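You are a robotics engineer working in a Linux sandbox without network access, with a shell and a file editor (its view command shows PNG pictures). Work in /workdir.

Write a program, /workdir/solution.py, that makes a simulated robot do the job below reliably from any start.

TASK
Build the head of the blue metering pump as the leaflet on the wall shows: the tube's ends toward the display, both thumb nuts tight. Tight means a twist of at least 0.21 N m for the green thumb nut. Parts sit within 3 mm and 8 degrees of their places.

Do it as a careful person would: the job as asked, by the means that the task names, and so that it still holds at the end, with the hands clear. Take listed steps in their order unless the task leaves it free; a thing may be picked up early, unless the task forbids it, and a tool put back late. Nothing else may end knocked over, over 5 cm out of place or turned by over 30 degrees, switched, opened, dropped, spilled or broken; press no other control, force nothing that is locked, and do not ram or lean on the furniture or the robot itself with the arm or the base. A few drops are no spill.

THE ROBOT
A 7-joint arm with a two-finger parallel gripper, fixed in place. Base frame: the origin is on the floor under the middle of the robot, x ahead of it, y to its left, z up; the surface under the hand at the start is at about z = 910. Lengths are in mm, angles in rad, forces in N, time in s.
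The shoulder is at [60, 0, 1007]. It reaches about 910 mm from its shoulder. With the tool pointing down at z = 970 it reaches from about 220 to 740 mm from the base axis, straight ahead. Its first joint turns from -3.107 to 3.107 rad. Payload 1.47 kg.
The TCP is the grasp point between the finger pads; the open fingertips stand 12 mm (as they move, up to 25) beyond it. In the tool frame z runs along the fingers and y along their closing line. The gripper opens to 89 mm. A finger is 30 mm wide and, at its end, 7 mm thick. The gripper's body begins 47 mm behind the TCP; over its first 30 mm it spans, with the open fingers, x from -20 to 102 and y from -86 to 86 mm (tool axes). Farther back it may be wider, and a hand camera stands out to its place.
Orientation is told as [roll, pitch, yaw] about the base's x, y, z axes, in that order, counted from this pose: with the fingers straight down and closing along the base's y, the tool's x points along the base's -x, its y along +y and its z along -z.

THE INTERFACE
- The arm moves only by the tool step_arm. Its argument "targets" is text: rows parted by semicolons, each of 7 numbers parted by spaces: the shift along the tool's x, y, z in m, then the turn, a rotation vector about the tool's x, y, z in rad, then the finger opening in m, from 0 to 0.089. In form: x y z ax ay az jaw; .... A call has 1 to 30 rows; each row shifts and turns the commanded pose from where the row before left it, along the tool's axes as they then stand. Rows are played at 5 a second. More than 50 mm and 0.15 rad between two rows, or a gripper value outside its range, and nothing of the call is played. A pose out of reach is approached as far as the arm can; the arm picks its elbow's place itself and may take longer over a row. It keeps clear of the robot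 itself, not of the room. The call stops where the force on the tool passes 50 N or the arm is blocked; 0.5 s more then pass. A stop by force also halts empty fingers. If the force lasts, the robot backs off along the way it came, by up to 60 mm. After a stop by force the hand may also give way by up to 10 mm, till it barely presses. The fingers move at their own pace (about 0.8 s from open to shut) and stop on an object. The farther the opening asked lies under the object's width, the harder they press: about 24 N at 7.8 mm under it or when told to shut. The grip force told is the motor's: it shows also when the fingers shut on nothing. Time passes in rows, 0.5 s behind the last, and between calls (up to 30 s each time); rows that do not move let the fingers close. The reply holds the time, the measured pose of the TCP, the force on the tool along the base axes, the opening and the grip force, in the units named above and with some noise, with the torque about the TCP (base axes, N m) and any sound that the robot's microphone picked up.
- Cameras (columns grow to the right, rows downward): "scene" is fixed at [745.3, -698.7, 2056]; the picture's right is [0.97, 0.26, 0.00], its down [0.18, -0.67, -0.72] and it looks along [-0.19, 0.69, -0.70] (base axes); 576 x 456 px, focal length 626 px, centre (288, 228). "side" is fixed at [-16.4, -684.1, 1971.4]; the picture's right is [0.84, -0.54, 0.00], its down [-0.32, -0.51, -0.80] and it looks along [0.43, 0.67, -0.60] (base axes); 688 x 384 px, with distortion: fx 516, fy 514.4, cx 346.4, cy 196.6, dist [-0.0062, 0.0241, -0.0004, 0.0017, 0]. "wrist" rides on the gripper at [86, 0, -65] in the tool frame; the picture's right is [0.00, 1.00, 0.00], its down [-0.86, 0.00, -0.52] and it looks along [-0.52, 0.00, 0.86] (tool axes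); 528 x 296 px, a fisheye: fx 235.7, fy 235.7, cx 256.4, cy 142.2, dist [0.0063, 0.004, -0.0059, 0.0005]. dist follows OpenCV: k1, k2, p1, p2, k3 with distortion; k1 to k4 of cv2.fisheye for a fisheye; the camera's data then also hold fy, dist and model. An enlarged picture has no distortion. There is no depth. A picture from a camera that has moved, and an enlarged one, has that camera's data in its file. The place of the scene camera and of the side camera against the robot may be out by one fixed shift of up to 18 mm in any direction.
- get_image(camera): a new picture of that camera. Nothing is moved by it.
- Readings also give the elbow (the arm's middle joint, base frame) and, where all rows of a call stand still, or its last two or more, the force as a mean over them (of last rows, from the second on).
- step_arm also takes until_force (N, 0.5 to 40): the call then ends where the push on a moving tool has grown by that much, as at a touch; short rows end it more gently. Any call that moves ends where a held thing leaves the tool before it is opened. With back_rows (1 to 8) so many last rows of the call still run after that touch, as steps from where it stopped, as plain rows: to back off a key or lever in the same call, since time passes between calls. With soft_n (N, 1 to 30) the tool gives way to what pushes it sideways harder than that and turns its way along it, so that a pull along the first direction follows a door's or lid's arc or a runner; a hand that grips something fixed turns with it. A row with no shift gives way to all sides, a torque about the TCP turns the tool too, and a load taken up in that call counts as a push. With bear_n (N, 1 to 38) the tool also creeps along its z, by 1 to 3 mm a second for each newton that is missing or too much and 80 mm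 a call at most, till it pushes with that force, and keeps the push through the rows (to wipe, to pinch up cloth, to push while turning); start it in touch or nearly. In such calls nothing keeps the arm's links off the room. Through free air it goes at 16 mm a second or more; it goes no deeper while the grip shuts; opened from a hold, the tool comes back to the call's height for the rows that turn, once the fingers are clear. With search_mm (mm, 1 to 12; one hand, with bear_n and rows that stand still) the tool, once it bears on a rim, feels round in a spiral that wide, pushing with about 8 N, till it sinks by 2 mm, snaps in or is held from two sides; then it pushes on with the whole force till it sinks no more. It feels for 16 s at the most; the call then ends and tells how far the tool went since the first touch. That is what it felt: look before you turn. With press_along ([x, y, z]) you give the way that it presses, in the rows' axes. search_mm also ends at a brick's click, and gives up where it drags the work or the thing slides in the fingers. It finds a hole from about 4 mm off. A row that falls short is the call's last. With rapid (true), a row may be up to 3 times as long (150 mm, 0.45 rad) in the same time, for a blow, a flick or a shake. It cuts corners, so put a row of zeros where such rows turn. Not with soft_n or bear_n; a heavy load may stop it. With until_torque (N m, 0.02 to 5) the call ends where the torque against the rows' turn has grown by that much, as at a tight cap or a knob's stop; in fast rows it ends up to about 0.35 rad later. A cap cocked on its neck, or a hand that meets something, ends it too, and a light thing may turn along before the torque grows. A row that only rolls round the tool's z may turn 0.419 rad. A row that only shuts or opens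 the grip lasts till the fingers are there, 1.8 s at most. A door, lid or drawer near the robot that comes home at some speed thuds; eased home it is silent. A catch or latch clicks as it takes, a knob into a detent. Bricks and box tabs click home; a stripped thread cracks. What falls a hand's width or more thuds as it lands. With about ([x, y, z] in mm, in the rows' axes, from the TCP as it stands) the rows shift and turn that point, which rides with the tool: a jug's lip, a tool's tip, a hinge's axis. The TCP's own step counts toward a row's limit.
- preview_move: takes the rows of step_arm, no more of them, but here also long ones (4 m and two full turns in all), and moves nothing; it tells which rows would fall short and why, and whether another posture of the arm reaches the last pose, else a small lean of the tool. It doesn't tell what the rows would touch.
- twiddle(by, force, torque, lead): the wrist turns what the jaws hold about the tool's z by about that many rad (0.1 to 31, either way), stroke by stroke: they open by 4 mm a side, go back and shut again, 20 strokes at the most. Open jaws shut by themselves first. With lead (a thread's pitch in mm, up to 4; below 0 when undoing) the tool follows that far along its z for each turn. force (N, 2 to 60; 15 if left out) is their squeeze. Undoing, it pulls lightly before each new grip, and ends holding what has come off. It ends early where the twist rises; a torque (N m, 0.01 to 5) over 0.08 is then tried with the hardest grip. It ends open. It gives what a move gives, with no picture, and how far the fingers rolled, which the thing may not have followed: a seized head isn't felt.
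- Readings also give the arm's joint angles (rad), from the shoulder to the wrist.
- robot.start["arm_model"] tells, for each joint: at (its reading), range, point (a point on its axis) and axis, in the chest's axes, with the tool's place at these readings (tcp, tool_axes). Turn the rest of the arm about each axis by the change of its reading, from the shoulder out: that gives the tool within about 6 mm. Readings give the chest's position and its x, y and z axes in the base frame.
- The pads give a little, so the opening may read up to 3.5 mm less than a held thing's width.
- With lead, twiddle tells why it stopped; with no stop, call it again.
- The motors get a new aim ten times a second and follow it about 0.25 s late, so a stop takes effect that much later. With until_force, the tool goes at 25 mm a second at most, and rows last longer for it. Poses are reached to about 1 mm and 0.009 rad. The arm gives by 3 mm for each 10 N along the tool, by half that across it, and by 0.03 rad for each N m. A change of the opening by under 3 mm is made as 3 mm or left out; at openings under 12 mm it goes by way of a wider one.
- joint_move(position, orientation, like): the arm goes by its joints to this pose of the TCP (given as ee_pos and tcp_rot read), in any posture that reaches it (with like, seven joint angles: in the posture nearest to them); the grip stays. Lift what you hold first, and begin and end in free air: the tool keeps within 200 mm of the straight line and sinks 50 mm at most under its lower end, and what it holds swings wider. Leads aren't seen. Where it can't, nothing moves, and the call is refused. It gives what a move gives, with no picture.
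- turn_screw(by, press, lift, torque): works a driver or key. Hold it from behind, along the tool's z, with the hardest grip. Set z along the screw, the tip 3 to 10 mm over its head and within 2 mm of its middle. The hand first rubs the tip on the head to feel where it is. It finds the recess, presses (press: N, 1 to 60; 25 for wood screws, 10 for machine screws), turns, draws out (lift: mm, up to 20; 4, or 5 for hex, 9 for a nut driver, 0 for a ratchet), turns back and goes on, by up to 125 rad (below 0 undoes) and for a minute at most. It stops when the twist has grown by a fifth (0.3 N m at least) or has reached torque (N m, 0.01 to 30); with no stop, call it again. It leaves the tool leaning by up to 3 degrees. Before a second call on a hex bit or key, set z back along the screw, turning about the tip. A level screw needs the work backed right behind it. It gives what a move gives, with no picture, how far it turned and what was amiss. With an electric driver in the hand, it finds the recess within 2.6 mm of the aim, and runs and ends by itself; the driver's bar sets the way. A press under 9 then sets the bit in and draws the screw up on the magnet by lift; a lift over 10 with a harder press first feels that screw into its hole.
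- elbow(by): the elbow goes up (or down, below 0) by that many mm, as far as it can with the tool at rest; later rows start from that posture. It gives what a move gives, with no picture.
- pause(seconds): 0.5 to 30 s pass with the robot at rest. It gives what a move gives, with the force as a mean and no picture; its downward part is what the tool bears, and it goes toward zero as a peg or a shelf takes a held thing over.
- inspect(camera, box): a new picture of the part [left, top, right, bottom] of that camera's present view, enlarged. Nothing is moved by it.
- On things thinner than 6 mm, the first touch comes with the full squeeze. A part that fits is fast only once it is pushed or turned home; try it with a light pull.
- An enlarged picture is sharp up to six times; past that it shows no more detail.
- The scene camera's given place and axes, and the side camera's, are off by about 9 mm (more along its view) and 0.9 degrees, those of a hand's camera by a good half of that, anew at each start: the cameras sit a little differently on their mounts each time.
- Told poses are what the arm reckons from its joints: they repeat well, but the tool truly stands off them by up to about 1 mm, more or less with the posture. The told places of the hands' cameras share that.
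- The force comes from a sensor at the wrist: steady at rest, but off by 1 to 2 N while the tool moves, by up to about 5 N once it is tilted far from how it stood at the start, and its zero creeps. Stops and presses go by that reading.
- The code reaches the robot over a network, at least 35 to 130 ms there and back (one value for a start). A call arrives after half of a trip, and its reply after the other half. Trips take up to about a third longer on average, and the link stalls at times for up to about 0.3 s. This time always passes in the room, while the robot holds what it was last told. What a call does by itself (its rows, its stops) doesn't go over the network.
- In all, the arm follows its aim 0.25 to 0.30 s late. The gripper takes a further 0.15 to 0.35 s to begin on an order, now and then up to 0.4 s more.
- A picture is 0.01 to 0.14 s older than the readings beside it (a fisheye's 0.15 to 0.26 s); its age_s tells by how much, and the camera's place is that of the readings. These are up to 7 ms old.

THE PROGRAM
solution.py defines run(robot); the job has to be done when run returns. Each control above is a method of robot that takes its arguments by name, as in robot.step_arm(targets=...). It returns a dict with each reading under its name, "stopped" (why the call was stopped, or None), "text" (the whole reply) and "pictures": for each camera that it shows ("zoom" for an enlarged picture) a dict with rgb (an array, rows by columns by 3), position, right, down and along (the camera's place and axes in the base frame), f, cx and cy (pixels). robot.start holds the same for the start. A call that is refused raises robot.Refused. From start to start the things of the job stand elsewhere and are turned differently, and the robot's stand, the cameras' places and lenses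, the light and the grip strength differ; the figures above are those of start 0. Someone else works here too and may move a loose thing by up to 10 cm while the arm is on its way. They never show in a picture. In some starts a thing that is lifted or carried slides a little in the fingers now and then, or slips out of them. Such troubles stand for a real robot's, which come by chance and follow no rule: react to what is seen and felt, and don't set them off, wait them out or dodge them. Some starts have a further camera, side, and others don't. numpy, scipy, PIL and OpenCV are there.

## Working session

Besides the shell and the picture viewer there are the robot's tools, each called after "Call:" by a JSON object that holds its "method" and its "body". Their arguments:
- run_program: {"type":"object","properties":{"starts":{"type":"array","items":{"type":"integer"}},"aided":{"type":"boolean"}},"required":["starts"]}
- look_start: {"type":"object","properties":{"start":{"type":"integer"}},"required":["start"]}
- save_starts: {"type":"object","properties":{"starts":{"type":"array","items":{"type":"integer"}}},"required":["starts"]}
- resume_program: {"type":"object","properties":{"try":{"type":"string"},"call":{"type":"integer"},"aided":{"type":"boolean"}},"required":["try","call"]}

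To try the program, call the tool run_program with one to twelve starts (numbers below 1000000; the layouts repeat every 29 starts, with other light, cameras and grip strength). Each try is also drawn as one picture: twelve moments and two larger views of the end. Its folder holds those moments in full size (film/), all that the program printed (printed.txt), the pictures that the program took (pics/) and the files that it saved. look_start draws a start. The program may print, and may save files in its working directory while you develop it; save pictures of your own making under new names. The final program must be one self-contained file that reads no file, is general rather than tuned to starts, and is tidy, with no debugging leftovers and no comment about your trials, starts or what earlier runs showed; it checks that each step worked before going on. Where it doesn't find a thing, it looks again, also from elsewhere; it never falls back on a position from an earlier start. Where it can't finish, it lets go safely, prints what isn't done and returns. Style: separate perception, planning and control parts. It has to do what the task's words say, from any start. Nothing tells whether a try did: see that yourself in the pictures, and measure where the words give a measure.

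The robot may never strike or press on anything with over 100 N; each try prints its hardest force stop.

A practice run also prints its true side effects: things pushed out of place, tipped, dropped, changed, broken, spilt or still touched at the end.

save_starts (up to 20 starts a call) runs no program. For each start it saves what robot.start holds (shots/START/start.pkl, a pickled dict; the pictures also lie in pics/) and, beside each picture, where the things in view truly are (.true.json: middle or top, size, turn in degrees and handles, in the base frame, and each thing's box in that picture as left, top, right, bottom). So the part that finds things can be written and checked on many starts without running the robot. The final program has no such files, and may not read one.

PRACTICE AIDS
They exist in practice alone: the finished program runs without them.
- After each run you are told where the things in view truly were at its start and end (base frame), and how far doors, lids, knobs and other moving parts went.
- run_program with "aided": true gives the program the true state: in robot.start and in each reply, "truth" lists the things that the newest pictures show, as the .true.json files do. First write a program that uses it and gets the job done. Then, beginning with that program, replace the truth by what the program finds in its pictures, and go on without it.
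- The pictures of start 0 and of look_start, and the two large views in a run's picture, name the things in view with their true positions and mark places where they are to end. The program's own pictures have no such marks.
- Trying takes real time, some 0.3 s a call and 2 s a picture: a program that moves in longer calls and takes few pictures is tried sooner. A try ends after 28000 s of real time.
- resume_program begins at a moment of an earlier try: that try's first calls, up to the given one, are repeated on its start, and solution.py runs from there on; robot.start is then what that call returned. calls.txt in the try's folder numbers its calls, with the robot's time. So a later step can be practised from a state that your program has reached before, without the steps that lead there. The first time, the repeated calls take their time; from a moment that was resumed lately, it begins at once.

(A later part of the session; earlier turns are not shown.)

View /workdir/dev/m.png

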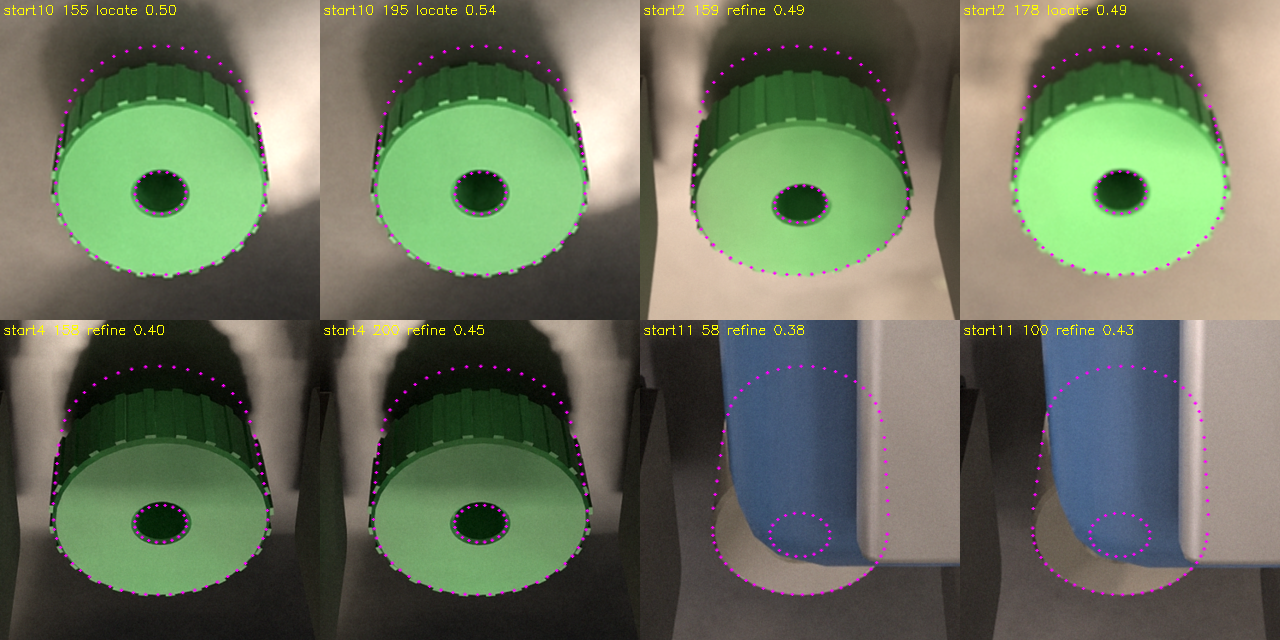

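```bash
cd /workdir; ls; wc -l src/*.py; cat src/00_head.py src/10_geometry.py src/20_robot_model.py src/30_parts.py
```

```text
dev
pics
runs
shots
solution.py
src
start0
   26 src/00_head.py
   73 src/10_geometry.py
   59 src/20_robot_model.py
  191 src/30_parts.py
   89 src/40_view.py
  129 src/42_outline.py
   92 src/44_pump.py
  136 src/46_bench.py
  130 src/50_plan.py
   87 src/60_arm.py
  213 src/70_job.py
 1225 total
"""Builds the head of the metering pump: rotor, four rollers, cassette, cover, two thumb nuts.

Lengths are in mm, angles in rad. Poses are 4 x 4 matrices in the base frame. The hand frame is
the tool frame turned over: z runs up the wrist, y along the closing line, the camera sits at -x.
"""
import re
from dataclasses import dataclass, field
from itertools import product

import cv2
import numpy as np
from scipy import ndimage
from scipy.spatial import cKDTree
from scipy.spatial.transform import Rotation

PI = np.pi


class Setback(Exception):
    """A step did not work; looking again and repeating it may help."""


class Halt(Exception):
    """The job cannot be finished."""


# ==================================================================================================
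# Geometry
# ==================================================================================================

def frame(position=(0, 0, 0), yaw=0.0, lean=0.0):
    """The pose that is turned by yaw about z and then leant about its own y."""
    pose = np.eye(4)
    pose[:3, :3] = Rotation.from_euler("ZY", [yaw, lean]).as_matrix()
    pose[:3, 3] = position
    return pose


def nudge(change):
    """The pose given by a shift and a rotation vector."""
    pose = frame(change[:3])
    pose[:3, :3] = Rotation.from_rotvec(change[3:6]).as_matrix()
    return pose


def change_of(pose):
    return np.r_[pose[:3, 3], Rotation.from_matrix(pose[:3, :3]).as_rotvec()]


def yaw_of(pose):
    return np.arctan2(-pose[0, 1], pose[1, 1])


def lean_of(pose):
    return np.arctan2(-pose[2, 0], pose[2, 2])


def raised(pose, height):
    return frame((0, 0, height)) @ pose


def apply(pose, points):
    return np.asarray(points) @ pose[:3, :3].T + pose[:3, 3]


def inverse(pose):
    return np.linalg.inv(pose)


def wrap(angle, period=2 * PI):
    return (angle + period / 2) % period - period / 2


def gap(a, b):
    """Level distance between two poses."""
    return np.linalg.norm(a[:2, 3] - b[:2, 3])


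def box_distance(points, boxes):
    """Distance from each point to the nearest box (lower corner, upper corner); < 0 inside."""
    nearest = np.full(len(points), np.inf)
    for low, high in boxes:
        out = np.maximum(low - points, points - high)
        distance = np.linalg.norm(np.maximum(out, 0), axis=1) + np.minimum(out.max(axis=1), 0)
        nearest = np.minimum(nearest, distance)
    return nearest


def screened(eye, points, boxes):
    """Which points are hidden from the eye by one of the boxes."""
    hidden = np.zeros(len(points), bool)
    sight = points - eye + 1e-9
    for low, high in boxes:
        a, b = (low - eye) / sight, (high - eye) / sight
        enter, leave = np.minimum(a, b).max(axis=1), np.maximum(a, b).min(axis=1)
        hidden |= (enter < leave) & (enter < 1) & (leave > 0)
    return hidden


# ==================================================================================================
# The robot's build
# ==================================================================================================

TOOL_IN_HAND = np.diag([-1.0, 1.0, -1.0, 1.0])
SHOULDER = np.array([60.0, 0.0, 1007.0])
ARM_SPAN = 642.0            # shoulder to wrist centre, with the elbow not quite straight
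WRIST_LENGTH, WRIST_OFFSET = 246.8, 76.0
FULL_OPENING = 89.0
CAMERA_DOWN = 0.543         # the lean at which the wrist camera looks straight down


def finger_reach(opening):
    """How far the fingertips stand beyond the TCP."""
    return np.interp(opening, [19, 28, 40, 56, 70, 89], [25.3, 25.2, 24.3, 22, 19, 12.5])


def finger_boxes(opening):
    half, tip = opening / 2, -finger_reach(opening)
    boxes = []
    for depth, outer, low, high in ((16, half + 8, tip, tip + 11),
                                    (16, half + 16, tip + 11, tip + 42),
                                    (18, half + 37, tip + 42, tip + 62),
                                    (18, 57 + 0.36 * opening, tip + 62, 75)):
        boxes += [[(-depth, half, low), (depth, outer, high)],
                  [(-depth, -outer, low), (depth, -half, high)]]
    return np.array(boxes)


def hand_boxes(opening):
    """Fingers, body, motor, camera and wrist, in the hand frame."""
    return np.concatenate([finger_boxes(opening), [[(-38, -52, 44), (38, 52, 150)],
                                                   [(30, -18, 75), (58, 18, 128)],
                                                   [(-112, -16, 47), (-38, 16, 130)],
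                                                   [(-50, -50, 150), (50, 50, 290)]]])


def azimuth(position):
    return np.arctan2(position[1] - SHOULDER[1], position[0] - SHOULDER[0])


def outward(position):
    return np.array([np.cos(azimuth(position)), np.sin(azimuth(position)), 0.0])


def headroom(hand):
    """How far this pose of the hand can be raised within the arm's reach; < 0 if out of reach."""
    up, out = hand[:3, 2], outward(hand[:3, 3])
    across = out - up * (out @ up)
    wrist = hand[:3, 3] + WRIST_LENGTH * up - WRIST_OFFSET * across / np.linalg.norm(across)
    wrist -= SHOULDER
    return np.sqrt(max(ARM_SPAN ** 2 - wrist[:2] @ wrist[:2], 0.0)) - wrist[2]


def winding(hand):
    """The hand's yaw against the arm's plane; the last joint is in mid range where this is 0."""
    return wrap(yaw_of(hand) - azimuth(hand[:3, 3]) - PI)


# ==================================================================================================
# The pump and its parts
# ==================================================================================================
# A part's frame is at the middle of its underside. The pump's frame is at the middle of its top
# plate, with the display toward -x. An outline is an array of rows (point, tangent, tone): the
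# tone, a weighting of red, green and blue, is higher to the left of the tangent, seen from above.

EITHER, LIGHT = (0, 0, 0), (0.33, 0.33, 0.33)
RED, GREEN, BLUE = (1, -0.5, -0.3), (-0.4, 1, -0.2), (0, 0, 1)
YELLOW, STEEL = (1, 0, -1), (1, 0, -0.4)


def arc(x, y, z, radius, count, tone, start=0.0, end=2 * PI):
    angles = start + (end - start) * (np.arange(count) + 0.5) / count
    way = np.sign(end - start)
    return np.array([[x + radius * np.cos(a), y + radius * np.sin(a), z,
                      -way * np.sin(a), way * np.cos(a), 0, *tone] for a in angles])


def hole(x, y, z, radius, count, tone):
    return arc(x, y, z, radius, count, tone, 2 * PI, 0.0)


def lines(corners, z, spacing, tone):
    rows = []
    for a, b in zip(np.array(corners, float), np.array(corners[1:], float)):
        length = np.linalg.norm(b - a)
        for share in np.linspace(0.1, 0.9, max(int(length / spacing), 2)):
            rows.append([*(a + share * (b - a)), z, *(b - a) / length, 0, *tone])
    return np.array(rows)


def rectangle(x, y):
    return [(-x, -y), (x, -y), (x, y), (-x, y), (-x, -y)]


def placed(outline, pose):
    return np.hstack([apply(pose, outline[:, :3]), outline[:, 3:6] @ pose[:3, :3].T, outline[:, 6:]])


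def flat(*pieces):
    """The outline of a part that is known by its top face, the same for every eye."""
    outline = np.vstack(pieces)
    return lambda eye: outline


def drum(radius, height, bore, tone, bore_tone):
    """The outline of a bored cylinder with broken edges, for an eye in the cylinder's frame."""
    def outline(eye):
        end = frame((0, 0, height), 0, PI) if eye[2] < height / 2 else frame()
        x, y, z = apply(end, eye)
        near, half = np.arctan2(y, x), np.arccos(radius / max(np.hypot(x, y), radius))
        pieces = [arc(0, 0, height - 0.4, radius - 0.2, 28, tone, near + half, near + 2 * PI - half)]
        if half > 0.3:
            pieces.append(arc(0, 0, 0.4, radius - 0.2, 20, tone, near - half, near + half))
            pieces += [[radius * np.cos(near + way * half), radius * np.sin(near + way * half),
                        share * height, 0, 0, way, *tone]
                       for way, share in product((-1, 1), np.linspace(0.15, 0.85, 7))]
        if z - height > 0.3 * np.hypot(x, y):
            pieces.append(hole(0, 0, height - 0.25, bore, 20, bore_tone))
        return placed(np.vstack(pieces), end)
    return outline


def extrude(tops, floor=0.0):
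    """Points that fill the columns from the given points down to the floor."""
    tops = np.reshape(tops, (-1, 3))
    layers = [tops - (0, 0, drop) for drop in np.arange(0, tops[:, 2].max(initial=floor) - floor + 1, 8)]
    points = np.vstack(layers)
    return points[points[:, 2] >= floor]


def grip_on(x, y, yaw, lean, width, tip):
    """The hand with its pads round (x, y) and the lowest corner of its fingertips at height tip."""
    tips = frame((x, y, tip + 15 * abs(np.sin(lean))), yaw, lean)
    return tips @ frame((0, 0, finger_reach(width)))


def grips_round(width, tip, leans):
    """Grips across a round part from every side, each with a penalty for its lean."""
    return [(grip_on(0, 0, yaw, lean, width, max(tip - 8 * lean, 1.5)), 25 * lean)
            for yaw, lean in product(np.arange(24) * PI / 12, leans)]


@dataclass(eq=False)
class Kind:
    name: str
    outline: callable       # gives it for an eye in the part's frame
    size: tuple             # of its footprint, long side first
    shows: callable         # tells from (light, red, green, blue) of the bench map where it may lie
    width: float            # between the pads
    grips: list             # (hand pose in the part's frame, penalty)
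    turns: int              # how many turns about z leave it the same; 0 if it is round
    entry: float            # height over the plate of the shaft, pin or studs that take it
    floor: float            # height over the plate of what lies under the fingers at its seat
    lies: tuple = (np.eye(4),)      # the poses in which it may lie over a spot of the bench
    thread: float = 0.0     # how far over its seat it comes to bear on a thread
    extras: tuple = ()      # points of its body beyond the outline
    boxes: tuple = ()       # that hold its body, where one box round it would be too coarse

    def __post_init__(self):
        top = self.outline(np.array([0, 0, 1e3]))[:, :3]
        self.height = np.ceil(top[:, 2].max())
        self.radius = np.linalg.norm(top[:, :2], axis=1).max()
        self.solid = extrude(np.vstack([top, *self.extras]))
        self.boxes = np.array(self.boxes or [(top.min(axis=0) * (1, 1, 0), top.max(axis=0))], float)


BENCH_HEIGHT = 910.0        # roughly; the pump's plate tells it exactly
PLATE_HEIGHT = 68.0         # over the bench
HOUSING = (62.5, 75.0)
STUDS, STUD_HEIGHT = (-53.0, 53.0), 54.0
PINS = [(22 * np.cos(k * PI / 2), 22 * np.sin(k * PI / 2)) for k in range(4)]
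PLATE = lines(rectangle(55.7, 68.7), -0.35, 4.0, STEEL)
PUMP_SOLID = np.vstack([extrude(lines(rectangle(*HOUSING), 0, 5, EITHER)[:, :3], -PLATE_HEIGHT),
                        *[extrude(arc(0, y, STUD_HEIGHT, 3, 6, EITHER)[:, :3]) for y in STUDS],
                        [(x, y, 0) for x, y in product(range(-60, 61, 15), range(-75, 76, 15))]])
BLOCK = [(39.5, 0), (39.5, -22), (64, -22), (64, 12), (47, 12)]

ROTOR = Kind(
    "rotor", flat(arc(0, 0, 10, 27, 60, YELLOW), lines(rectangle(5.4, 5.4)[::-1], 10, 1.5, YELLOW),
                  *[arc(x, y, 28, 1.85, 10, BLUE) for x, y in PINS]),
    (54, 54), lambda light, red, green, blue: (green > 0.98) & (blue < 0.75) & (red > 1.15),
    width=54, grips=grips_round(54, 1.5, (0, 0.12)), turns=4, entry=16, floor=0)
ROLLER = Kind(
    "roller", drum(9.5, 18, 3.2, EITHER, LIGHT),
    (19, 19), lambda light, red, green, blue: (light > 1.55) & (abs(red - blue) < 0.25),
    width=19, grips=grips_round(19, 8, (0, 0.15, 0.3)), turns=0, entry=28, floor=28,
    lies=(frame(), frame((-9, 0, 9.5), 0, PI / 2)))
CASSETTE = Kind(
    "cassette", flat(arc(0, 0, 30, 48, 24, RED, 0.35, PI - 0.35),
                     arc(0, 0, 30, 39.5, 24, RED, PI, 0),
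                     lines(BLOCK, 30, 3.5, RED),
                     lines([(-x, y) for x, y in BLOCK[::-1]], 30, 3.5, RED),
                     *[hole(x, 0, 30, 3.6, 14, RED) for x in STUDS]),
    (128, 70), lambda light, red, green, blue: (red > 1.25) & (green < 0.93),
    width=34, turns=1, entry=STUD_HEIGHT, floor=0,
    grips=[(grip_on(62.5 * side, -5, (facing > 0) * PI, -lean * side * facing, 34, 12 - 10 * lean),
            25 * lean + 8 * (facing != side))
           for side, facing, lean in product((-1, 1), (-1, 1), (0, 0.15, 0.3))],
    extras=[(x, y, 24) for x, y in product((-36, 36), (-30, -38, -46))],
    boxes=[((-64, -22, 0), (-32, 12, 30)), ((32, -22, 0), (64, 12, 30)),
           ((-47, 12, 0), (47, 30, 30)), ((-37, 30, 0), (37, 48, 30)),
           ((-40, -46, 14), (-32, -22, 24)), ((32, -46, 14), (40, -22, 24))])
COVER = Kind(
    "cover", flat(lines(rectangle(64, 28), 6, 3.0, EITHER),
                  *[hole(x, 0, 6, 3.6, 10, EITHER) for x in STUDS]),
    (128, 56), lambda light, red, green, blue: (light > 1.3) & (red < 0.985) & (blue < 1.15),
    width=56, turns=2, entry=STUD_HEIGHT, floor=30, lies=(frame((0, 0, 18)), frame()),
    grips=[(grip_on(x, 0, yaw, lean, 56, -3 - 15 * abs(lean)), 25 * abs(lean) + 0.25 * abs(x))
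           for x, yaw, lean in product((-24, -12, 0, 12, 24), (0, PI),
                                       (-0.3, -0.15, 0, 0.15, 0.3, 0.45))])
NUT = Kind(
    "thumb nut", drum(13.95, 16, 3.35, GREEN, GREEN),
    (28, 28), lambda light, red, green, blue: (green > 1.17) & (red < 0.9),
    width=28, grips=grips_round(28, 4, (0, 0.15, 0.3, 0.45)), turns=0, entry=STUD_HEIGHT, floor=36,
    lies=(frame(), frame((-8, 0, 13.7), 0, PI / 2)), thread=6.5)
KINDS = (ROTOR, ROLLER, CASSETTE, COVER, NUT)


@dataclass(eq=False)
class Part:
    kind: Kind
    pose: np.ndarray

    @property
    def middle(self):
        return apply(self.pose, (0, 0, self.kind.height / 2))

    @property
    def upright(self):
        return self.pose[2, 2] > 0.9

    def moved(self, motion):
        return Part(self.kind, motion @ self.pose)

    def outline(self, eye):
        return placed(self.kind.outline(apply(inverse(self.pose), eye)), self.pose)


# The leaflet's steps, each with its seat: a roller's in the rotor's frame, the rest in the pump's.
# The cassette's arc goes to the back, which brings the tube's ends toward the display.
STEPS = [Part(ROTOR, frame()),
         *[Part(ROLLER, frame((x, y, 10))) for x, y in PINS],
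         Part(CASSETTE, frame(yaw=-PI / 2)),
         Part(COVER, frame((0, 0, 30), PI / 2)),
         *[Part(NUT, frame((0, y, 36))) for y in STUDS]]
THREAD_PITCH = 1.0
TIGHT, TIGHTENING = 0.21, 0.3       # N m: the least that counts, and what is aimed for
```

```bash
cd /workdir; cat src/40_view.py src/42_outline.py
```

```text
# ==================================================================================================
# Perception: pictures and outlines
# ==================================================================================================

class View:
    """A picture with its camera. The mount corrects the pose that the robot tells for it."""

    def __init__(self, picture, mount=np.eye(4), hand=None, opening=FULL_OPENING):
        self.rgb = np.asarray(picture["rgb"], np.float32)
        self.told = frame(picture["position"])
        axes = np.column_stack([picture["right"], picture["down"], picture["along"]])
        self.told[:3, :3] = Rotation.from_matrix(axes).as_matrix()
        self.focal = picture["f"]
        self.centre = np.array([picture["cx"], picture["cy"]]) - 0.5
        self.fisheye = picture["dist"] if picture.get("model") == "fisheye" else None
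        self.mount, self.hand, self.opening = mount, hand, opening

    @property
    def pose(self):
        return self.told @ self.mount

    @property
    def eye(self):
        return self.pose[:3, 3]

    @property
    def in_hand(self):
        return inverse(self.hand) @ self.told

    def pixels(self, local):
        """Pixels of points that are given in the camera's own axes."""
        if self.fisheye is None:
            return self.centre + self.focal * local[:, :2] / np.maximum(local[:, 2:], 1e-3)
        across = np.maximum(np.hypot(local[:, 0], local[:, 1]), 1e-9)
        angle = np.minimum(np.arctan2(across, local[:, 2]), 1.5)
        radius = angle * np.polyval([*self.fisheye[::-1], 1.0], angle ** 2)
        return self.centre + self.focal * local[:, :2] * (radius / across)[:, None]

    def project(self, points):
        return self.pixels(apply(inverse(self.pose), points))

    def onto_level(self, points, height):
        """Where the lines of sight through the points meet a level plane."""
        sight = points - self.eye
        return self.eye + sight * (height - self.eye[2]) / sight[:, 2:]

    def sees(self, points):
        """Which points lie in the picture and are not hidden by the hand."""
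        pixels = self.project(points)
        seen = ((pixels > 1) & (pixels < np.array(self.rgb.shape[1::-1]) - 2)).all(axis=1)
        if self.hand is not None:
            to_hand = inverse(self.hand)
            boxes = [*finger_boxes(self.opening), np.array([(-42, -52, 42), (38, 52, 150)])]
            seen &= ~screened(apply(to_hand, self.eye), apply(to_hand, points), boxes)
        return seen

    def sample(self, pixels, image=None):
        pixels = pixels.astype(np.float32)
        return cv2.remap(self.rgb if image is None else image, pixels[..., 0], pixels[..., 1],
                         cv2.INTER_LINEAR, borderMode=cv2.BORDER_REPLICATE)

    def from_above(self, grid):
        """The picture laid onto a level grid, and which of the grid's cells it really shows."""
        points = grid.points.reshape(-1, 3)
        shrink = grid.pitch * self.focal / np.linalg.norm(grid.middle - self.eye)
        image = cv2.GaussianBlur(self.rgb, (0, 0), max(0.4 * shrink, 0.1))
        shape = (grid.size, grid.size)
        image = self.sample(self.project(points).reshape(*shape, 2), image)
        return image, self.sees(points).reshape(shape) & (image.max(axis=2) > 6)


class Grid:
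    """A level square of cells; rows run along the base's y and columns along its x."""

    def __init__(self, middle, half, pitch):
        self.middle, self.half, self.pitch = np.asarray(middle, float), half, pitch
        self.size = 2 * int(half / pitch) + 1
        self.corner = self.middle - self.size // 2 * pitch * np.array([1, 1, 0])
        rows, columns = np.indices((self.size, self.size))
        self.points = self.corner + pitch * np.dstack([columns, rows, 0 * rows])

    def place(self, row, column):
        return self.corner + self.pitch * np.array([column, row, 0.0])

    def cells(self, points):
        """(column, row) of the cells under the points."""
        return np.rint((points - self.corner)[:, :2] / self.pitch).astype(np.int32)


def contrast(slopes, tones):
    """Colour slopes weighed by their tones; where either tone will do, their plain size."""
    return np.where(tones.any(axis=-1), (slopes * tones).sum(axis=-1),
                    np.sqrt((slopes ** 2).mean(axis=-1)))


def match(view, outlines, radius):
    """Which of the outlines agrees best with the picture, and under what level shift."""
    points = outlines[0][:, :3]
    extent = np.linalg.norm(points - points.mean(axis=0), axis=1).max()
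    grid = Grid((*points.mean(axis=0)[:2], np.median(points[:, 2])), radius + 2.5 * extent,
                max(extent / 45, 0.45))
    image, seen = view.from_above(grid)
    slopes = np.stack([ndimage.gaussian_filter(image, (1.1, 1.1, 0), order=(*order, 0))
                       for order in ((0, 1), (1, 0))], axis=2) * seen[..., None, None]
    tones = np.unique(np.vstack(outlines)[:, 6:], axis=0)
    fields = np.stack([slopes @ (tone if tone.any() else LIGHT) for tone in tones])
    fields /= np.linalg.norm(fields, axis=-1, keepdims=True) + 1.5
    span = int(radius / grid.pitch)
    windows = np.lib.stride_tricks.sliding_window_view(
        fields.astype(np.float32), (2 * span + 1, 2 * span + 1), axis=(1, 2))
    best = (-np.inf, None, None)
    for index, outline in enumerate(outlines):
        level = view.onto_level(outline[:, :3], grid.middle[2])
        along = view.onto_level(outline[:, :3] + 0.1 * outline[:, 3:6], grid.middle[2]) - level
        left = along[:, [1, 0]] * [-1, 1] / (np.linalg.norm(along, axis=1, keepdims=True) + 1e-9)
        cells = np.clip(grid.cells(level) - span, 0, grid.size - 2 * span - 1)
        tone_of = np.abs(outline[:, None, 6:] - tones).sum(axis=2).argmin(axis=1)
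        agreement = np.einsum("nkij,nk->nij", windows[tone_of, cells[:, 1], cells[:, 0]],
                              left.astype(np.float32))
        either = ~outline[:, 6:].any(axis=1)
        agreement[either] = np.abs(agreement[either])
        score = agreement.mean(axis=0)
        row, column = np.unravel_index(score.argmax(), score.shape)
        if score[row, column] > best[0]:
            best = (score[row, column], index, frame(grid.pitch * np.array([column - span, row - span, 0])))
    return best[1:]


class Edges:
    """The picture's edges that lie within a reach (mm) of an outline at a trial pose."""

    def __init__(self, view, outline, pose, reach):
        outline = outline[view.sees(apply(pose, outline[:, :3]))]
        self.view, self.points = view, outline[:, :3]
        self.scale = view.focal / np.linalg.norm(pose[:3, 3] - view.eye)
        expected = view.project(apply(pose, self.points))
        along = view.project(apply(pose, self.points + 0.1 * outline[:, 3:6])) - expected
        along /= np.linalg.norm(along, axis=1, keepdims=True)
        self.normals = along[:, ::-1] * [1, -1]
        count = int(2 * max(reach * self.scale, 2.0)) + 4
        offsets = np.arange(-count, count + 1) / 2
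        pixels = expected[:, None] + offsets[:, None] * self.normals[:, None]
        profiles = sum(view.sample(pixels + side * along[:, None]) for side in (-1, 0, 1)) / 3
        slopes = 2 * ndimage.gaussian_filter1d(profiles, 1.8, axis=1, order=1)[:, 3:-3]
        strength = contrast(slopes, outline[:, None, 6:])
        peak = np.clip(strength.argmax(axis=1), 1, strength.shape[1] - 2)
        a, b, c = (strength[np.arange(len(peak)), peak + k] for k in (-1, 0, 1))
        offset = offsets[peak + 3] + 0.25 * (a - c) / np.minimum(a - 2 * b + c, -1e-6)
        self.found = (b > 1.0) & (b >= a) & (b >= c)
        self.pixels = expected + np.where(self.found, offset, 0)[:, None] * self.normals

    def errors(self, pose, mount=None):
        """How far (mm) the outline at this pose lies off the edges."""
        camera = self.view.pose if mount is None else self.view.told @ mount
        pixels = self.view.pixels(apply(inverse(camera) @ pose, self.points))
        return (((pixels - self.pixels) * self.normals).sum(axis=1) / self.scale)[self.found]

    def agreement(self, pose):
        """The share of the visible outline that has an edge right on it."""
        return (np.abs(self.errors(pose)) < max(0.35, 1.2 / self.scale)).sum() / len(self.points)


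def adjust(errors, change, doubt, spread):
    """Robust least squares: the change that removes the errors, held back by its prior doubt."""
    doubt = np.asarray(doubt, float)
    for _ in range(4):
        now = errors(change)
        slopes = np.column_stack([(errors(change + step) - now) / 1e-3
                                  for step in np.diag(1e-3 * doubt)])
        weighted = slopes.T / (1 + (now / spread) ** 2) ** 2 / (2 * spread) ** 2
        change = change - doubt * np.linalg.solve(weighted @ slopes + np.eye(len(doubt)),
                                                  weighted @ now + change / doubt)
    return change


def fit(view, outline, guess, doubt, reaches=(2.5, 1.2, 0.6)):
    """Refines a pose, doubted by so much along and about its own axes; also gives the agreement."""
    change = np.zeros(6)
    for reach in (*reaches, None):
        pose = guess @ nudge(change)
        if view.sees(apply(pose, outline[:, :3])).sum() < max(0.2 * len(outline), 8):
            return guess, 0.0
        edges = Edges(view, outline, pose, reach or 1.2)
        if reach is None:
            return pose, edges.agreement(pose)
        change = adjust(lambda c: edges.errors(guess @ nudge(c)), change, doubt, reach / 3)


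def refine(view, part, doubt, axes=None, reaches=(2.5, 1.2, 0.6)):
    """Fits a part whose pose is doubted in the given axes (else level ones through its middle)."""
    axes = frame(part.middle) if axes is None else axes
    pose, agreement = fit(view, placed(part.outline(view.eye), inverse(axes)), axes, doubt, reaches)
    return part.moved(pose @ inverse(axes)), agreement


def locate(view, part, radius):
    """Finds a part that may have been turned, and shifted by up to the radius, where it lies."""
    turns = part.kind.turns if part.upright else 2
    yaws = np.arange(-PI / turns, PI / turns, 0.05) if turns else [0.0]
    trials = [part.moved(frame(part.middle, yaw) @ frame(-part.middle)) for yaw in yaws]
    index, shift = match(view, [trial.outline(view.eye) for trial in trials], radius)
    return refine(view, trials[index].moved(shift), (2, 2, 0.4, 1e-3, 1e-3, 0.05 if turns else 1e-3))


def find_in_hand(view, held):
    """Finds a part (in the hand frame) where it sits in the fingers, which it may have slid in."""
    part = held.moved(view.hand)
    found, agreement = refine(view, part, (1.5, 1, 0.4, 0.004, 0.01, 0.01), view.hand)
    if agreement < 0.8:
        trials = [part.moved(view.hand @ frame((0, 0, -18), 0, tilt) @ frame((0, 0, 18 - slide)) @ inverse(view.hand))
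                  for tilt, slide in product(np.arange(-0.3, 0.31, 0.05), (-4, 0, 4, 8, 12))]
        index, shift = match(view, [trial.outline(view.eye) for trial in trials], 12)
        slid, better = refine(view, trials[index].moved(shift), (5, 2, 5, 0.004, 0.1, 0.01), view.hand)
        if better > agreement + 0.12:
            found, agreement = slid, better
    return found.moved(inverse(view.hand)), agreement
```

```bash
cd /workdir; cat src/44_pump.py src/46_bench.py
```

```text
# ==================================================================================================
# Perception: the pump
# ==================================================================================================

def blueness(rgb):
    return np.log((rgb[..., 2] + 8) / (rgb[..., 0] + 8))


def spot_pump(view, height):
    """Middles of the blue things in a wide picture that are about as large as the pump."""
    grid = Grid((*SHOULDER[:2], height), 800, 4.0)
    image, seen = view.from_above(grid)
    blue = seen & (blueness(image) > np.median(blueness(view.rgb)) + 0.35)
    blue = cv2.morphologyEx(blue.astype(np.uint8), cv2.MORPH_CLOSE, np.ones((11, 11)))
    spots = []
    for contour in cv2.findContours(blue, cv2.RETR_EXTERNAL, cv2.CHAIN_APPROX_SIMPLE)[0]:
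        (column, row), sides, _ = cv2.minAreaRect(contour)
        if 100 < grid.pitch * max(sides) < 300:
            spots.append((np.prod(sides), grid.place(row, column)))
    return [spot for _, spot in sorted(spots, key=lambda entry: -entry[0])]


def plate_outline(view, pump, parts):
    """The stretches of the plate's outline that the parts (in the pump's frame) leave in view."""
    hidden = np.zeros(len(PLATE), bool)
    for part in parts:
        eye = apply(inverse(pump @ part.pose), view.eye)
        hidden |= screened(eye, apply(inverse(part.pose), PLATE[:, :3]), part.kind.boxes)
    return PLATE[~hidden]


def find_plate(view, around, radius, fitted):
    """The pose of the pump's top plate near a point, up to half a turn; None if it is not there."""
    trials = [frame(around, yaw) for yaw in np.arange(0, PI, 0.05)]
    index, shift = match(view, [placed(PLATE, trial) for trial in trials], radius)
    guess = shift @ trials[index]
    outline = plate_outline(view, guess, fitted)
    pose, agreement = fit(view, outline, guess, (5, 5, 10, 1e-3, 1e-3, 0.05), (5, 2, 1))
    shown = view.sees(apply(pose, PLATE[:, :3])).mean()
    return pose if agreement > 0.7 and shown > 0.5 else None


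def calibrate(views, pump, fitted):
    """From many views of the plate: how the camera really sits on the hand, and the pump's pose."""
    plates = [(view, find_plate(view, pump[:3, 3], 25, fitted)) for view in views]
    edges = [Edges(view, PLATE, plate @ frame(yaw=yaw_of(pump) - yaw_of(plate)
                                              - wrap(yaw_of(pump) - yaw_of(plate), PI)), 1.0)
             for view, plate in plates if plate is not None]
    if len(edges) < 5:
        raise Setback("the pump's plate was seen too seldom")

    def errors(change):
        plate, mount = pump @ nudge(change[6:]), nudge(change[:6])
        return np.concatenate([each.errors(plate, mount) for each in edges])

    change = np.zeros(12)
    for spread in (8.0, 2.0, 0.7):
        change = adjust(errors, change, (4, 4, 4, 0.01, 0.01, 0.01, 9, 9, 9, 2e-4, 2e-4, 0.02), spread)
    if np.median(np.abs(errors(change))) > 0.8:
        raise Setback("the views of the pump do not agree")
    return nudge(change[:6]), pump @ nudge(change[6:])


def face_the_display(views, pump):
    """The pump's pose with its display toward -x, judged by the long side that was seen best."""
    face = np.array([[(-HOUSING[0], y, z) for y in range(-65, 66, 2)] for z in range(-50, -2, 2)])
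    sights = []
    for view, pose in product(views, (pump, pump @ frame(yaw=PI))):
        points = apply(pose, face.reshape(-1, 3))
        eye = apply(inverse(pose), view.eye) - face.mean(axis=(0, 1))
        if view.sees(points).mean() > 0.9:
            blue = blueness(view.sample(view.project(points).reshape(*face.shape[:2], 2)))
            panel = (blue[:12] < np.percentile(blue, 85) - 0.25).mean()
            sights.append((-eye[0] / np.linalg.norm(eye), panel, pose))
    slant, panel, pose = max(sights, key=lambda sight: sight[0], default=(0, 0, None))
    if slant < 0.1 or 0.15 < panel < 0.4:
        raise Setback("the pump's display was not made out")
    return pose if panel >= 0.4 else pose @ frame(yaw=PI)


def find_seated(views, pump, seat):
    """The part at this seat (pump's frame), if most of the views show it there."""
    expected = seat.moved(raised(pump, seat.kind.thread))
    sights = [refine(view, expected, (0.7, 0.7, 0.5, 1e-3, 1e-3, 0.03 if seat.kind.turns else 1e-3),
                     reaches=(1.5, 0.8)) for view in views]
    turns = [yaw_of(inverse(expected.pose) @ part.pose) for part, agreement in sights
             if agreement > 0.5 and gap(part.pose, expected.pose) < 2.5]
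    if 2 * len(turns) <= len(views):
        return None
    return Part(seat.kind, seat.pose @ frame(yaw=np.median(turns)))


# ==================================================================================================
# Perception: the bench
# ==================================================================================================

def mosaic(views, grid):
    """The colour that most views give each cell, as a multiple of the bench's own colour."""
    middle = np.linalg.norm(grid.points - grid.middle, axis=2) < 260
    layers = []
    for view in views:
        image, seen = view.from_above(grid)
        own = np.median(image[seen & middle], axis=0)
        layers.append(np.where(seen[..., None], (image + 3) / (own + 3), np.inf))
    count = np.isfinite(layers).sum(axis=0, keepdims=True)
    colours = np.take_along_axis(np.sort(layers, axis=0), np.maximum(count - 1, 0) // 2, axis=0)[0]
    return np.where(count[0] > 0, colours, 0.01)


def sweep(views, grid, heights):
    """For each height over the grid: how well the views agree on an edge there, from 0 to 1."""
    floor = Grid(grid.middle, 2 * grid.half, grid.pitch)
    floors = []
    for view in views:
        image, seen = view.from_above(floor)
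        seen = ndimage.binary_erosion(seen, iterations=4)
        floors.append(np.dstack([np.log(image.mean(axis=2) + 5), seen]).astype(np.float32))
    for height in heights:
        total, power, count = 0, 0, 0
        for view, image in zip(views, floors):
            stretch = 1 / (1 - height / (view.eye[2] - grid.middle[2]))
            shift = (view.eye + stretch * (grid.corner - view.eye) - floor.corner)[:2] / grid.pitch
            layer = cv2.warpAffine(image, np.column_stack([stretch * np.eye(2), shift]),
                                   (grid.size, grid.size),
                                   flags=cv2.INTER_LINEAR | cv2.WARP_INVERSE_MAP)
            grey, seen = cv2.GaussianBlur(layer[..., 0], (0, 0), 0.8), layer[..., 1] > 0.99
            slope = np.array([cv2.Sobel(grey, -1, 1, 0), cv2.Sobel(grey, -1, 0, 1)])
            slope *= seen / (cv2.magnitude(*slope) + 0.12)
            total, power, count = total + slope, power + slope ** 2, count + seen
        pairs = (total ** 2 - power).sum(axis=0) / np.maximum(count * (count - 1), 20)
        yield cv2.GaussianBlur(pairs, (0, 0), 2.5)


def identify(views, kind, spot):
    """The way of lying at a spot that the three nearest views agree with best, and how well."""
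    body = apply(spot, kind.solid)
    views = sorted(views, key=lambda v: np.linalg.norm(v.eye - spot[:3, 3]) - 2000 * v.sees(body).mean())
    rated = []
    for lie in kind.lies:
        part, _ = locate(views[0], Part(kind, spot @ lie), 4 + 0.35 * kind.radius)
        turning = 0.03 if kind.turns or not part.upright else 1e-3
        agreements = [refine(view, part, (1.5, 1.5, 0.4, 1e-3, 1e-3, turning))[1] for view in views[:3]]
        rated.append((part, np.mean(agreements)))
    return max(rated, key=lambda entry: entry[1])


def spot_parts(views, grid, colours, bench):
    """The parts that seem to lie on the bench, going by colour and size."""
    light = colours.mean(axis=2)
    parts = []
    for kind in KINDS:
        mask = kind.shows(light, *np.moveaxis(colours / light[..., None], 2, 0)).astype(np.uint8)
        mask = cv2.morphologyEx(mask, cv2.MORPH_CLOSE, np.ones((3, 3)))
        for contour in cv2.findContours(mask, cv2.RETR_EXTERNAL, cv2.CHAIN_APPROX_SIMPLE)[0]:
            (column, row), sides, _ = cv2.minAreaRect(contour)
            sides = grid.pitch * (np.sort(sides)[::-1] + 1)
            if (sides < 0.6 * np.array(kind.size)).any() or sides[0] > 1.3 * kind.size[0] + 15:
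                continue
            spot = frame((*grid.place(row, column)[:2], bench))
            part, agreement = identify(views, kind, spot)
            if agreement > 0.6:
                parts.append(part)
    return [part for part in parts if not any(
        box_distance(apply(inverse(other.pose), [part.middle]), other.kind.boxes) < 6
        for other in parts if other.kind is CASSETTE is not part.kind)]       # the tube's white ends


def find_clutter(views, grid, colours, pump, parts):
    """Points that fill what else stands on the bench, and the walls round it."""
    bench = pump[2, 3] - PLATE_HEIGHT
    light = colours.mean(axis=2)
    plain = (np.abs(colours / light[..., None] - 1).max(axis=2) < 0.06) & (abs(light - 0.9) < 0.45)

    # Glass shows little, so a faint edge counts where the thing also has a foot to stand on.
    needed = np.where(plain, 0.37, 0.17)
    heights = np.arange(8, 240, 4.0)
    scores = np.array(list(sweep(views, Grid((*grid.middle[:2], bench), grid.half, grid.pitch), heights)))
    peaks = (scores > needed) & (scores >= ndimage.maximum_filter1d(scores, 5, axis=0))
    tops = (peaks * heights[:, None, None]).max(axis=0)

    known = np.zeros(tops.shape, np.uint8)
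    for solid in (apply(pump, 1.18 * PUMP_SOLID), *[apply(part.pose, part.kind.solid) for part in parts]):
        cv2.fillConvexPoly(known, cv2.convexHull(grid.cells(solid)), 1)
    labels, _ = ndimage.label(ndimage.binary_opening(plain, iterations=4))
    top = labels == np.bincount(labels[labels > 0]).argmax()
    room = cv2.convexHull(np.vstack([np.argwhere(top)[:, ::-1], grid.cells([np.zeros(3)])]).astype(np.int32))
    inside = cv2.fillConvexPoly(np.zeros_like(known), room, 1) > 0
    tops[ndimage.binary_dilation(known, iterations=6) | ~inside] = 0
    tops[(tops < 30) & (plain | ndimage.binary_dilation(known, iterations=14))] = 0     # shadows
    tops = ndimage.grey_opening(tops, size=2)
    patches, _ = ndimage.label(tops > 10, np.ones((3, 3)))
    tops[np.bincount(patches.ravel())[patches] < 12] = 0

    tops = ndimage.maximum_filter(tops, size=3)[::2, ::2]
    things = np.column_stack([grid.points[::2, ::2, :2][tops > 10], bench + 3 + tops[tops > 10]])
    corners = [grid.place(row, column)[:2] for column, row in [*room[:, 0], room[0, 0]]]
    walls = np.vstack([np.linspace(a, b, int(np.linalg.norm(b - a) / 12) + 1, endpoint=False)
                       for a, b in zip(corners, corners[1:])])
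    return extrude(things, bench), extrude(np.column_stack([walls, 0 * walls[:, 0] + bench + 450]), bench)


@dataclass
class Scene:
    pump: np.ndarray
    fitted: list            # parts on the pump, in its frame
    loose: list             # parts on the bench
    clutter: np.ndarray
    walls: np.ndarray

    @property
    def bench(self):
        return self.pump[2, 3] - PLATE_HEIGHT

    def things(self, but=None):
        """Points that fill everything on the bench, but for one loose part."""
        parts = [*self.loose, *[part.moved(self.pump) for part in self.fitted]]
        return np.vstack([apply(self.pump, PUMP_SOLID), self.clutter,
                          *[apply(part.pose, part.kind.solid) for part in parts if part is not but]])


def map_bench(views, pump, fitted):
    bench = pump[2, 3] - PLATE_HEIGHT
    grid = Grid((*pump[:2, 3], bench + 18), 440, 2.0)
    colours = mosaic(views, grid)
    loose = [part for part in spot_parts(views, grid, colours, bench) if gap(part.pose, pump) > 70]
    return Scene(pump, fitted, loose, *find_clutter(views, grid, colours, pump, loose))
```

```bash
cd /workdir; cat src/50_plan.py src/60_arm.py
```

```text
# ==================================================================================================
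# Planning
# ==================================================================================================

AMPLE = 15.0                # room beyond which more is of no use
SPREAD, RELEASE = 12.0, 8.0     # opening beyond a part's width, to take it and to let it go


def trace(start, start_winding, stations, step):
    """Closely spaced poses through the stations, turning the way that the last joint allows."""
    poses, wound = [], start_winding
    for goal in stations:
        swing = wrap(azimuth(goal[:3, 3]) - azimuth(start[:3, 3]))
        shift = goal[:3, 3] - start[:3, 3]
        turn, tip = winding(goal) - wound + swing, lean_of(goal) - lean_of(start)
        count = int(np.ceil(max(np.linalg.norm(shift) / step, np.hypot(turn, tip) / 0.12, 1)))
        for share in np.arange(1, count + 1) / count:
            poses.append(frame(start[:3, 3] + share * shift, yaw_of(start) + share * turn,
                               lean_of(start) + share * tip))
        start, wound = goal, winding(goal)
    return poses


def facing_out(position, lean, wound=0.0):
    """The hand at a position, with the camera on the side away from the robot unless wound."""
    return frame(position, azimuth(position) + PI + wound, lean)


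def survey_stations(pump):
    """Poses high over the bench from which the camera sees all round the pump, from many sides."""
    out = outward(pump)
    left = np.cross((0, 0, 1), out)
    return [facing_out(pump + [0, 0, 260] + ahead * out + aside * left, lean)
            for ahead, aside, lean in ((-200, 0, 0.65), (-230, -20, 0.2), (-190, -170, 0.25),
                                       (-60, -200, 0.4), (-50, -130, 0.9), (20, 0, 0.8),
                                       (-50, 130, 0.9), (-70, 130, 0.35), (-200, 140, 0.4))]


def calibration_stations(pump):
    return [facing_out(pump + [0, 0, 145] - 25 * outward(pump), 0.0, wound)
            for wound in (-1.9, 0.0, 1.9)]


def clearance(pose, boxes, points):
    """How far boxes that ride with a pose stay off the points; AMPLE at most."""
    points = apply(inverse(pose), points)
    near = ((points > boxes.min(axis=(0, 1)) - AMPLE) & (points < boxes.max(axis=(0, 1)) + AMPLE))
    return box_distance(points[near.all(axis=1)], boxes).min(initial=AMPLE)


def merit(hand, opening, points):
    """The room round the hand in this pose, less what is awkward about it for the arm."""
    wound, rise = abs(winding(hand)), headroom(hand)
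    awkward = wound + 100 * max(wound - 2.7, 0) + 0.2 * max(90 - rise, 0) + 2 * max(35 - rise, 0)
    return clearance(hand, hand_boxes(opening), points) - awkward


def plan_transfer(scene, part, seat):
    """The best grip on a loose part, and the turn of its seat (pump's frame) that goes with it."""
    kind = part.kind
    around_part = np.vstack([scene.things(but=part), scene.walls])
    floor = scene.pump[2, 3] + kind.floor
    around_seat = around_part[around_part[:, 2] > floor + 1]
    count = kind.turns or 12
    seats = [seat @ frame(yaw=2 * PI * k / count) for k in range(count)]
    picks = sorted(((merit(part.pose @ grip, kind.width + SPREAD, around_part) - penalty, index)
                    for index, (grip, penalty) in enumerate(kind.grips)), reverse=True)
    plans = [(rating + merit(scene.pump @ turned @ kind.grips[index][0], kind.width + RELEASE,
                             around_seat), kind.grips[index][0], turned)
             for (rating, index), turned in product(picks[:12], seats)]
    return max(plans, key=lambda plan: plan[0])[1:]


def climb(hand, level):
    """Stations from a pose to a level over it: straight up, then inward where the reach ends."""
    top = raised(hand, max(level - hand[2, 3], 0))
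    for _ in range(30):
        if headroom(top) >= 5:
            break
        top = frame(-10 * outward(top[:3, 3])) @ top
    return [raised(hand, np.clip(headroom(hand) - 5, 0, top[2, 3] - hand[2, 3])), top]


def plan_route(scene, start, start_winding, goal, opening, held):
    """Stations up, across and down to the goal, rising no more than the things on the way ask."""
    things, boxes = scene.things(), hand_boxes(opening)
    everything = np.vstack([things, scene.walls])

    def room(hand):
        free = clearance(hand, boxes, everything)
        return min(free, clearance(hand @ held.pose, held.kind.boxes, things)) if held else free

    def lowest_free(hand):
        top = max(min(hand[2, 3] + headroom(hand) - 5, scene.bench + 290), floor)
        best = (-np.inf, None)
        for height in np.arange(floor, top + 1, 10):
            free = room(raised(hand, height - hand[2, 3]))
            if free > best[0] + 1:
                best = (free, height)
            if free >= AMPLE:
                break
        return best[1]

    floor = scene.bench + (68 if held else 110)
    best = (-np.inf, None)
    for inward in (0, 60, 120, 180):
        path = trace(start, start_winding, [goal], 20)
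        bulge = inward * np.sin(np.linspace(0, PI, len(path) + 1))
        path = [frame(-by * outward(hand[:3, 3])) @ hand for by, hand in zip(bulge, [start, *path])]
        needed = ndimage.maximum_filter1d([lowest_free(hand) for hand in path], 3)
        needed[[0, -1]] = np.maximum(needed[[0, -1]], (start[2, 3], goal[2, 3]))
        heights = np.minimum(np.maximum.accumulate(needed), np.maximum.accumulate(needed[::-1])[::-1])
        path = [raised(hand, min(height - hand[2, 3], headroom(hand) - 3))
                for hand, height in zip(path, heights)]
        free = min(room(hand) for hand in path)
        if free > best[0] + 2:
            best = (free, path)
        if free >= min(room(path[0]), room(path[-1])) - 2:
            break
    return [*best[1], goal]


def pinched(part, grip):
    """Where a part (hand frame) comes to sit once the pads have centred and squared it."""
    pose = inverse(grip)
    pad = apply(grip, (0, 0, 0))
    pose[[0, 2], 3] += apply(part.pose, pad)[[0, 2]]
    return Part(part.kind, pose)


# ==================================================================================================
# Control
# ==================================================================================================

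def numbers(values):
    return " ".join(f"{value:.6f}" for value in values)


class Arm:
    """Moves the hand, works the fingers and takes pictures."""

    def __init__(self, robot):
        self.robot = robot
        self.reading = robot.start
        self.jaw = min(self.width, FULL_OPENING)
        self.aim = self.pose
        self.mount = np.eye(4)
        self.lens = self.picture()

    @property
    def pose(self):
        pose = frame(self.reading["ee_pos"])
        pose[:3, :3] = Rotation.from_euler("xyz", self.reading["tcp_rot"]).as_matrix()
        return pose

    @property
    def width(self):
        return self.reading["width"]

    @property
    def winding(self):
        """The present winding, with the last joint telling which way round the hand is turned."""
        told = -self.reading["joint angles"][6]
        return told + wrap(winding(self.pose) - told)

    def command(self, control, **arguments):
        """Runs one of the robot's own routines; the next move starts from where that ends."""
        self.reading = getattr(self.robot, control)(**arguments)
        self.aim = self.pose
        return self.reading

    def follow(self, poses, **options):
        """Runs through closely spaced poses; returns why the robot stopped early, if it did.

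        The joints stick a little, so the commanded pose is reckoned by averaging the readings.
        """
        for first in range(0, len(poses), 30):
            rows = []
            for pose in poses[first:first + 30]:
                step = change_of(TOOL_IN_HAND @ inverse(self.aim) @ pose @ TOOL_IN_HAND)
                rows.append(numbers([*step[:3] / 1000, *step[3:], self.jaw / 1000]))
                self.aim = pose
            self.reading = self.robot.step_arm(targets="; ".join(rows), **options)
            error = change_of(inverse(self.aim) @ self.pose)
            short = np.linalg.norm(error[:3]) > 6 or np.linalg.norm(error[3:]) > 0.06
            if self.reading["stopped"] or short:
                self.aim = self.pose
                return self.reading["stopped"] or "the arm fell short"
        self.aim = self.aim @ nudge(0.35 * error)
        return None

    def move(self, *stations, step=40.0, **options):
        """Goes through the stations in straight lines and comes to rest."""
        poses = trace(self.aim, self.winding, stations, step)
        return self.follow(poses + poses[-1:] * 2, **options)

    def grip(self, opening):
        self.jaw = float(np.clip(opening, 0, FULL_OPENING))
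        self.follow([self.aim])

    def picture(self, camera="wrist"):
        picture = self.robot.get_image(camera=camera)["pictures"][camera]
        if camera != "wrist":
            return View(picture)
        return View(picture, self.mount, self.pose, self.width)

    def close_up(self, point, radius):
        """An enlarged wrist picture of the ball of this radius round the point."""
        local = apply(inverse(self.pose @ self.lens.in_hand @ self.mount), [point])
        half = np.clip(self.lens.focal * radius / np.linalg.norm(local), 44, 146)
        size = np.array(self.lens.rgb.shape[1::-1])
        middle = np.clip(self.lens.pixels(local)[0], half, size - half)
        box = [int(round(value)) for value in (*(middle - half), *(middle + half))]
        picture = self.robot.inspect(camera="wrist", box=box)["pictures"]["zoom"]
        return View(picture, self.mount, self.pose, self.width)
```

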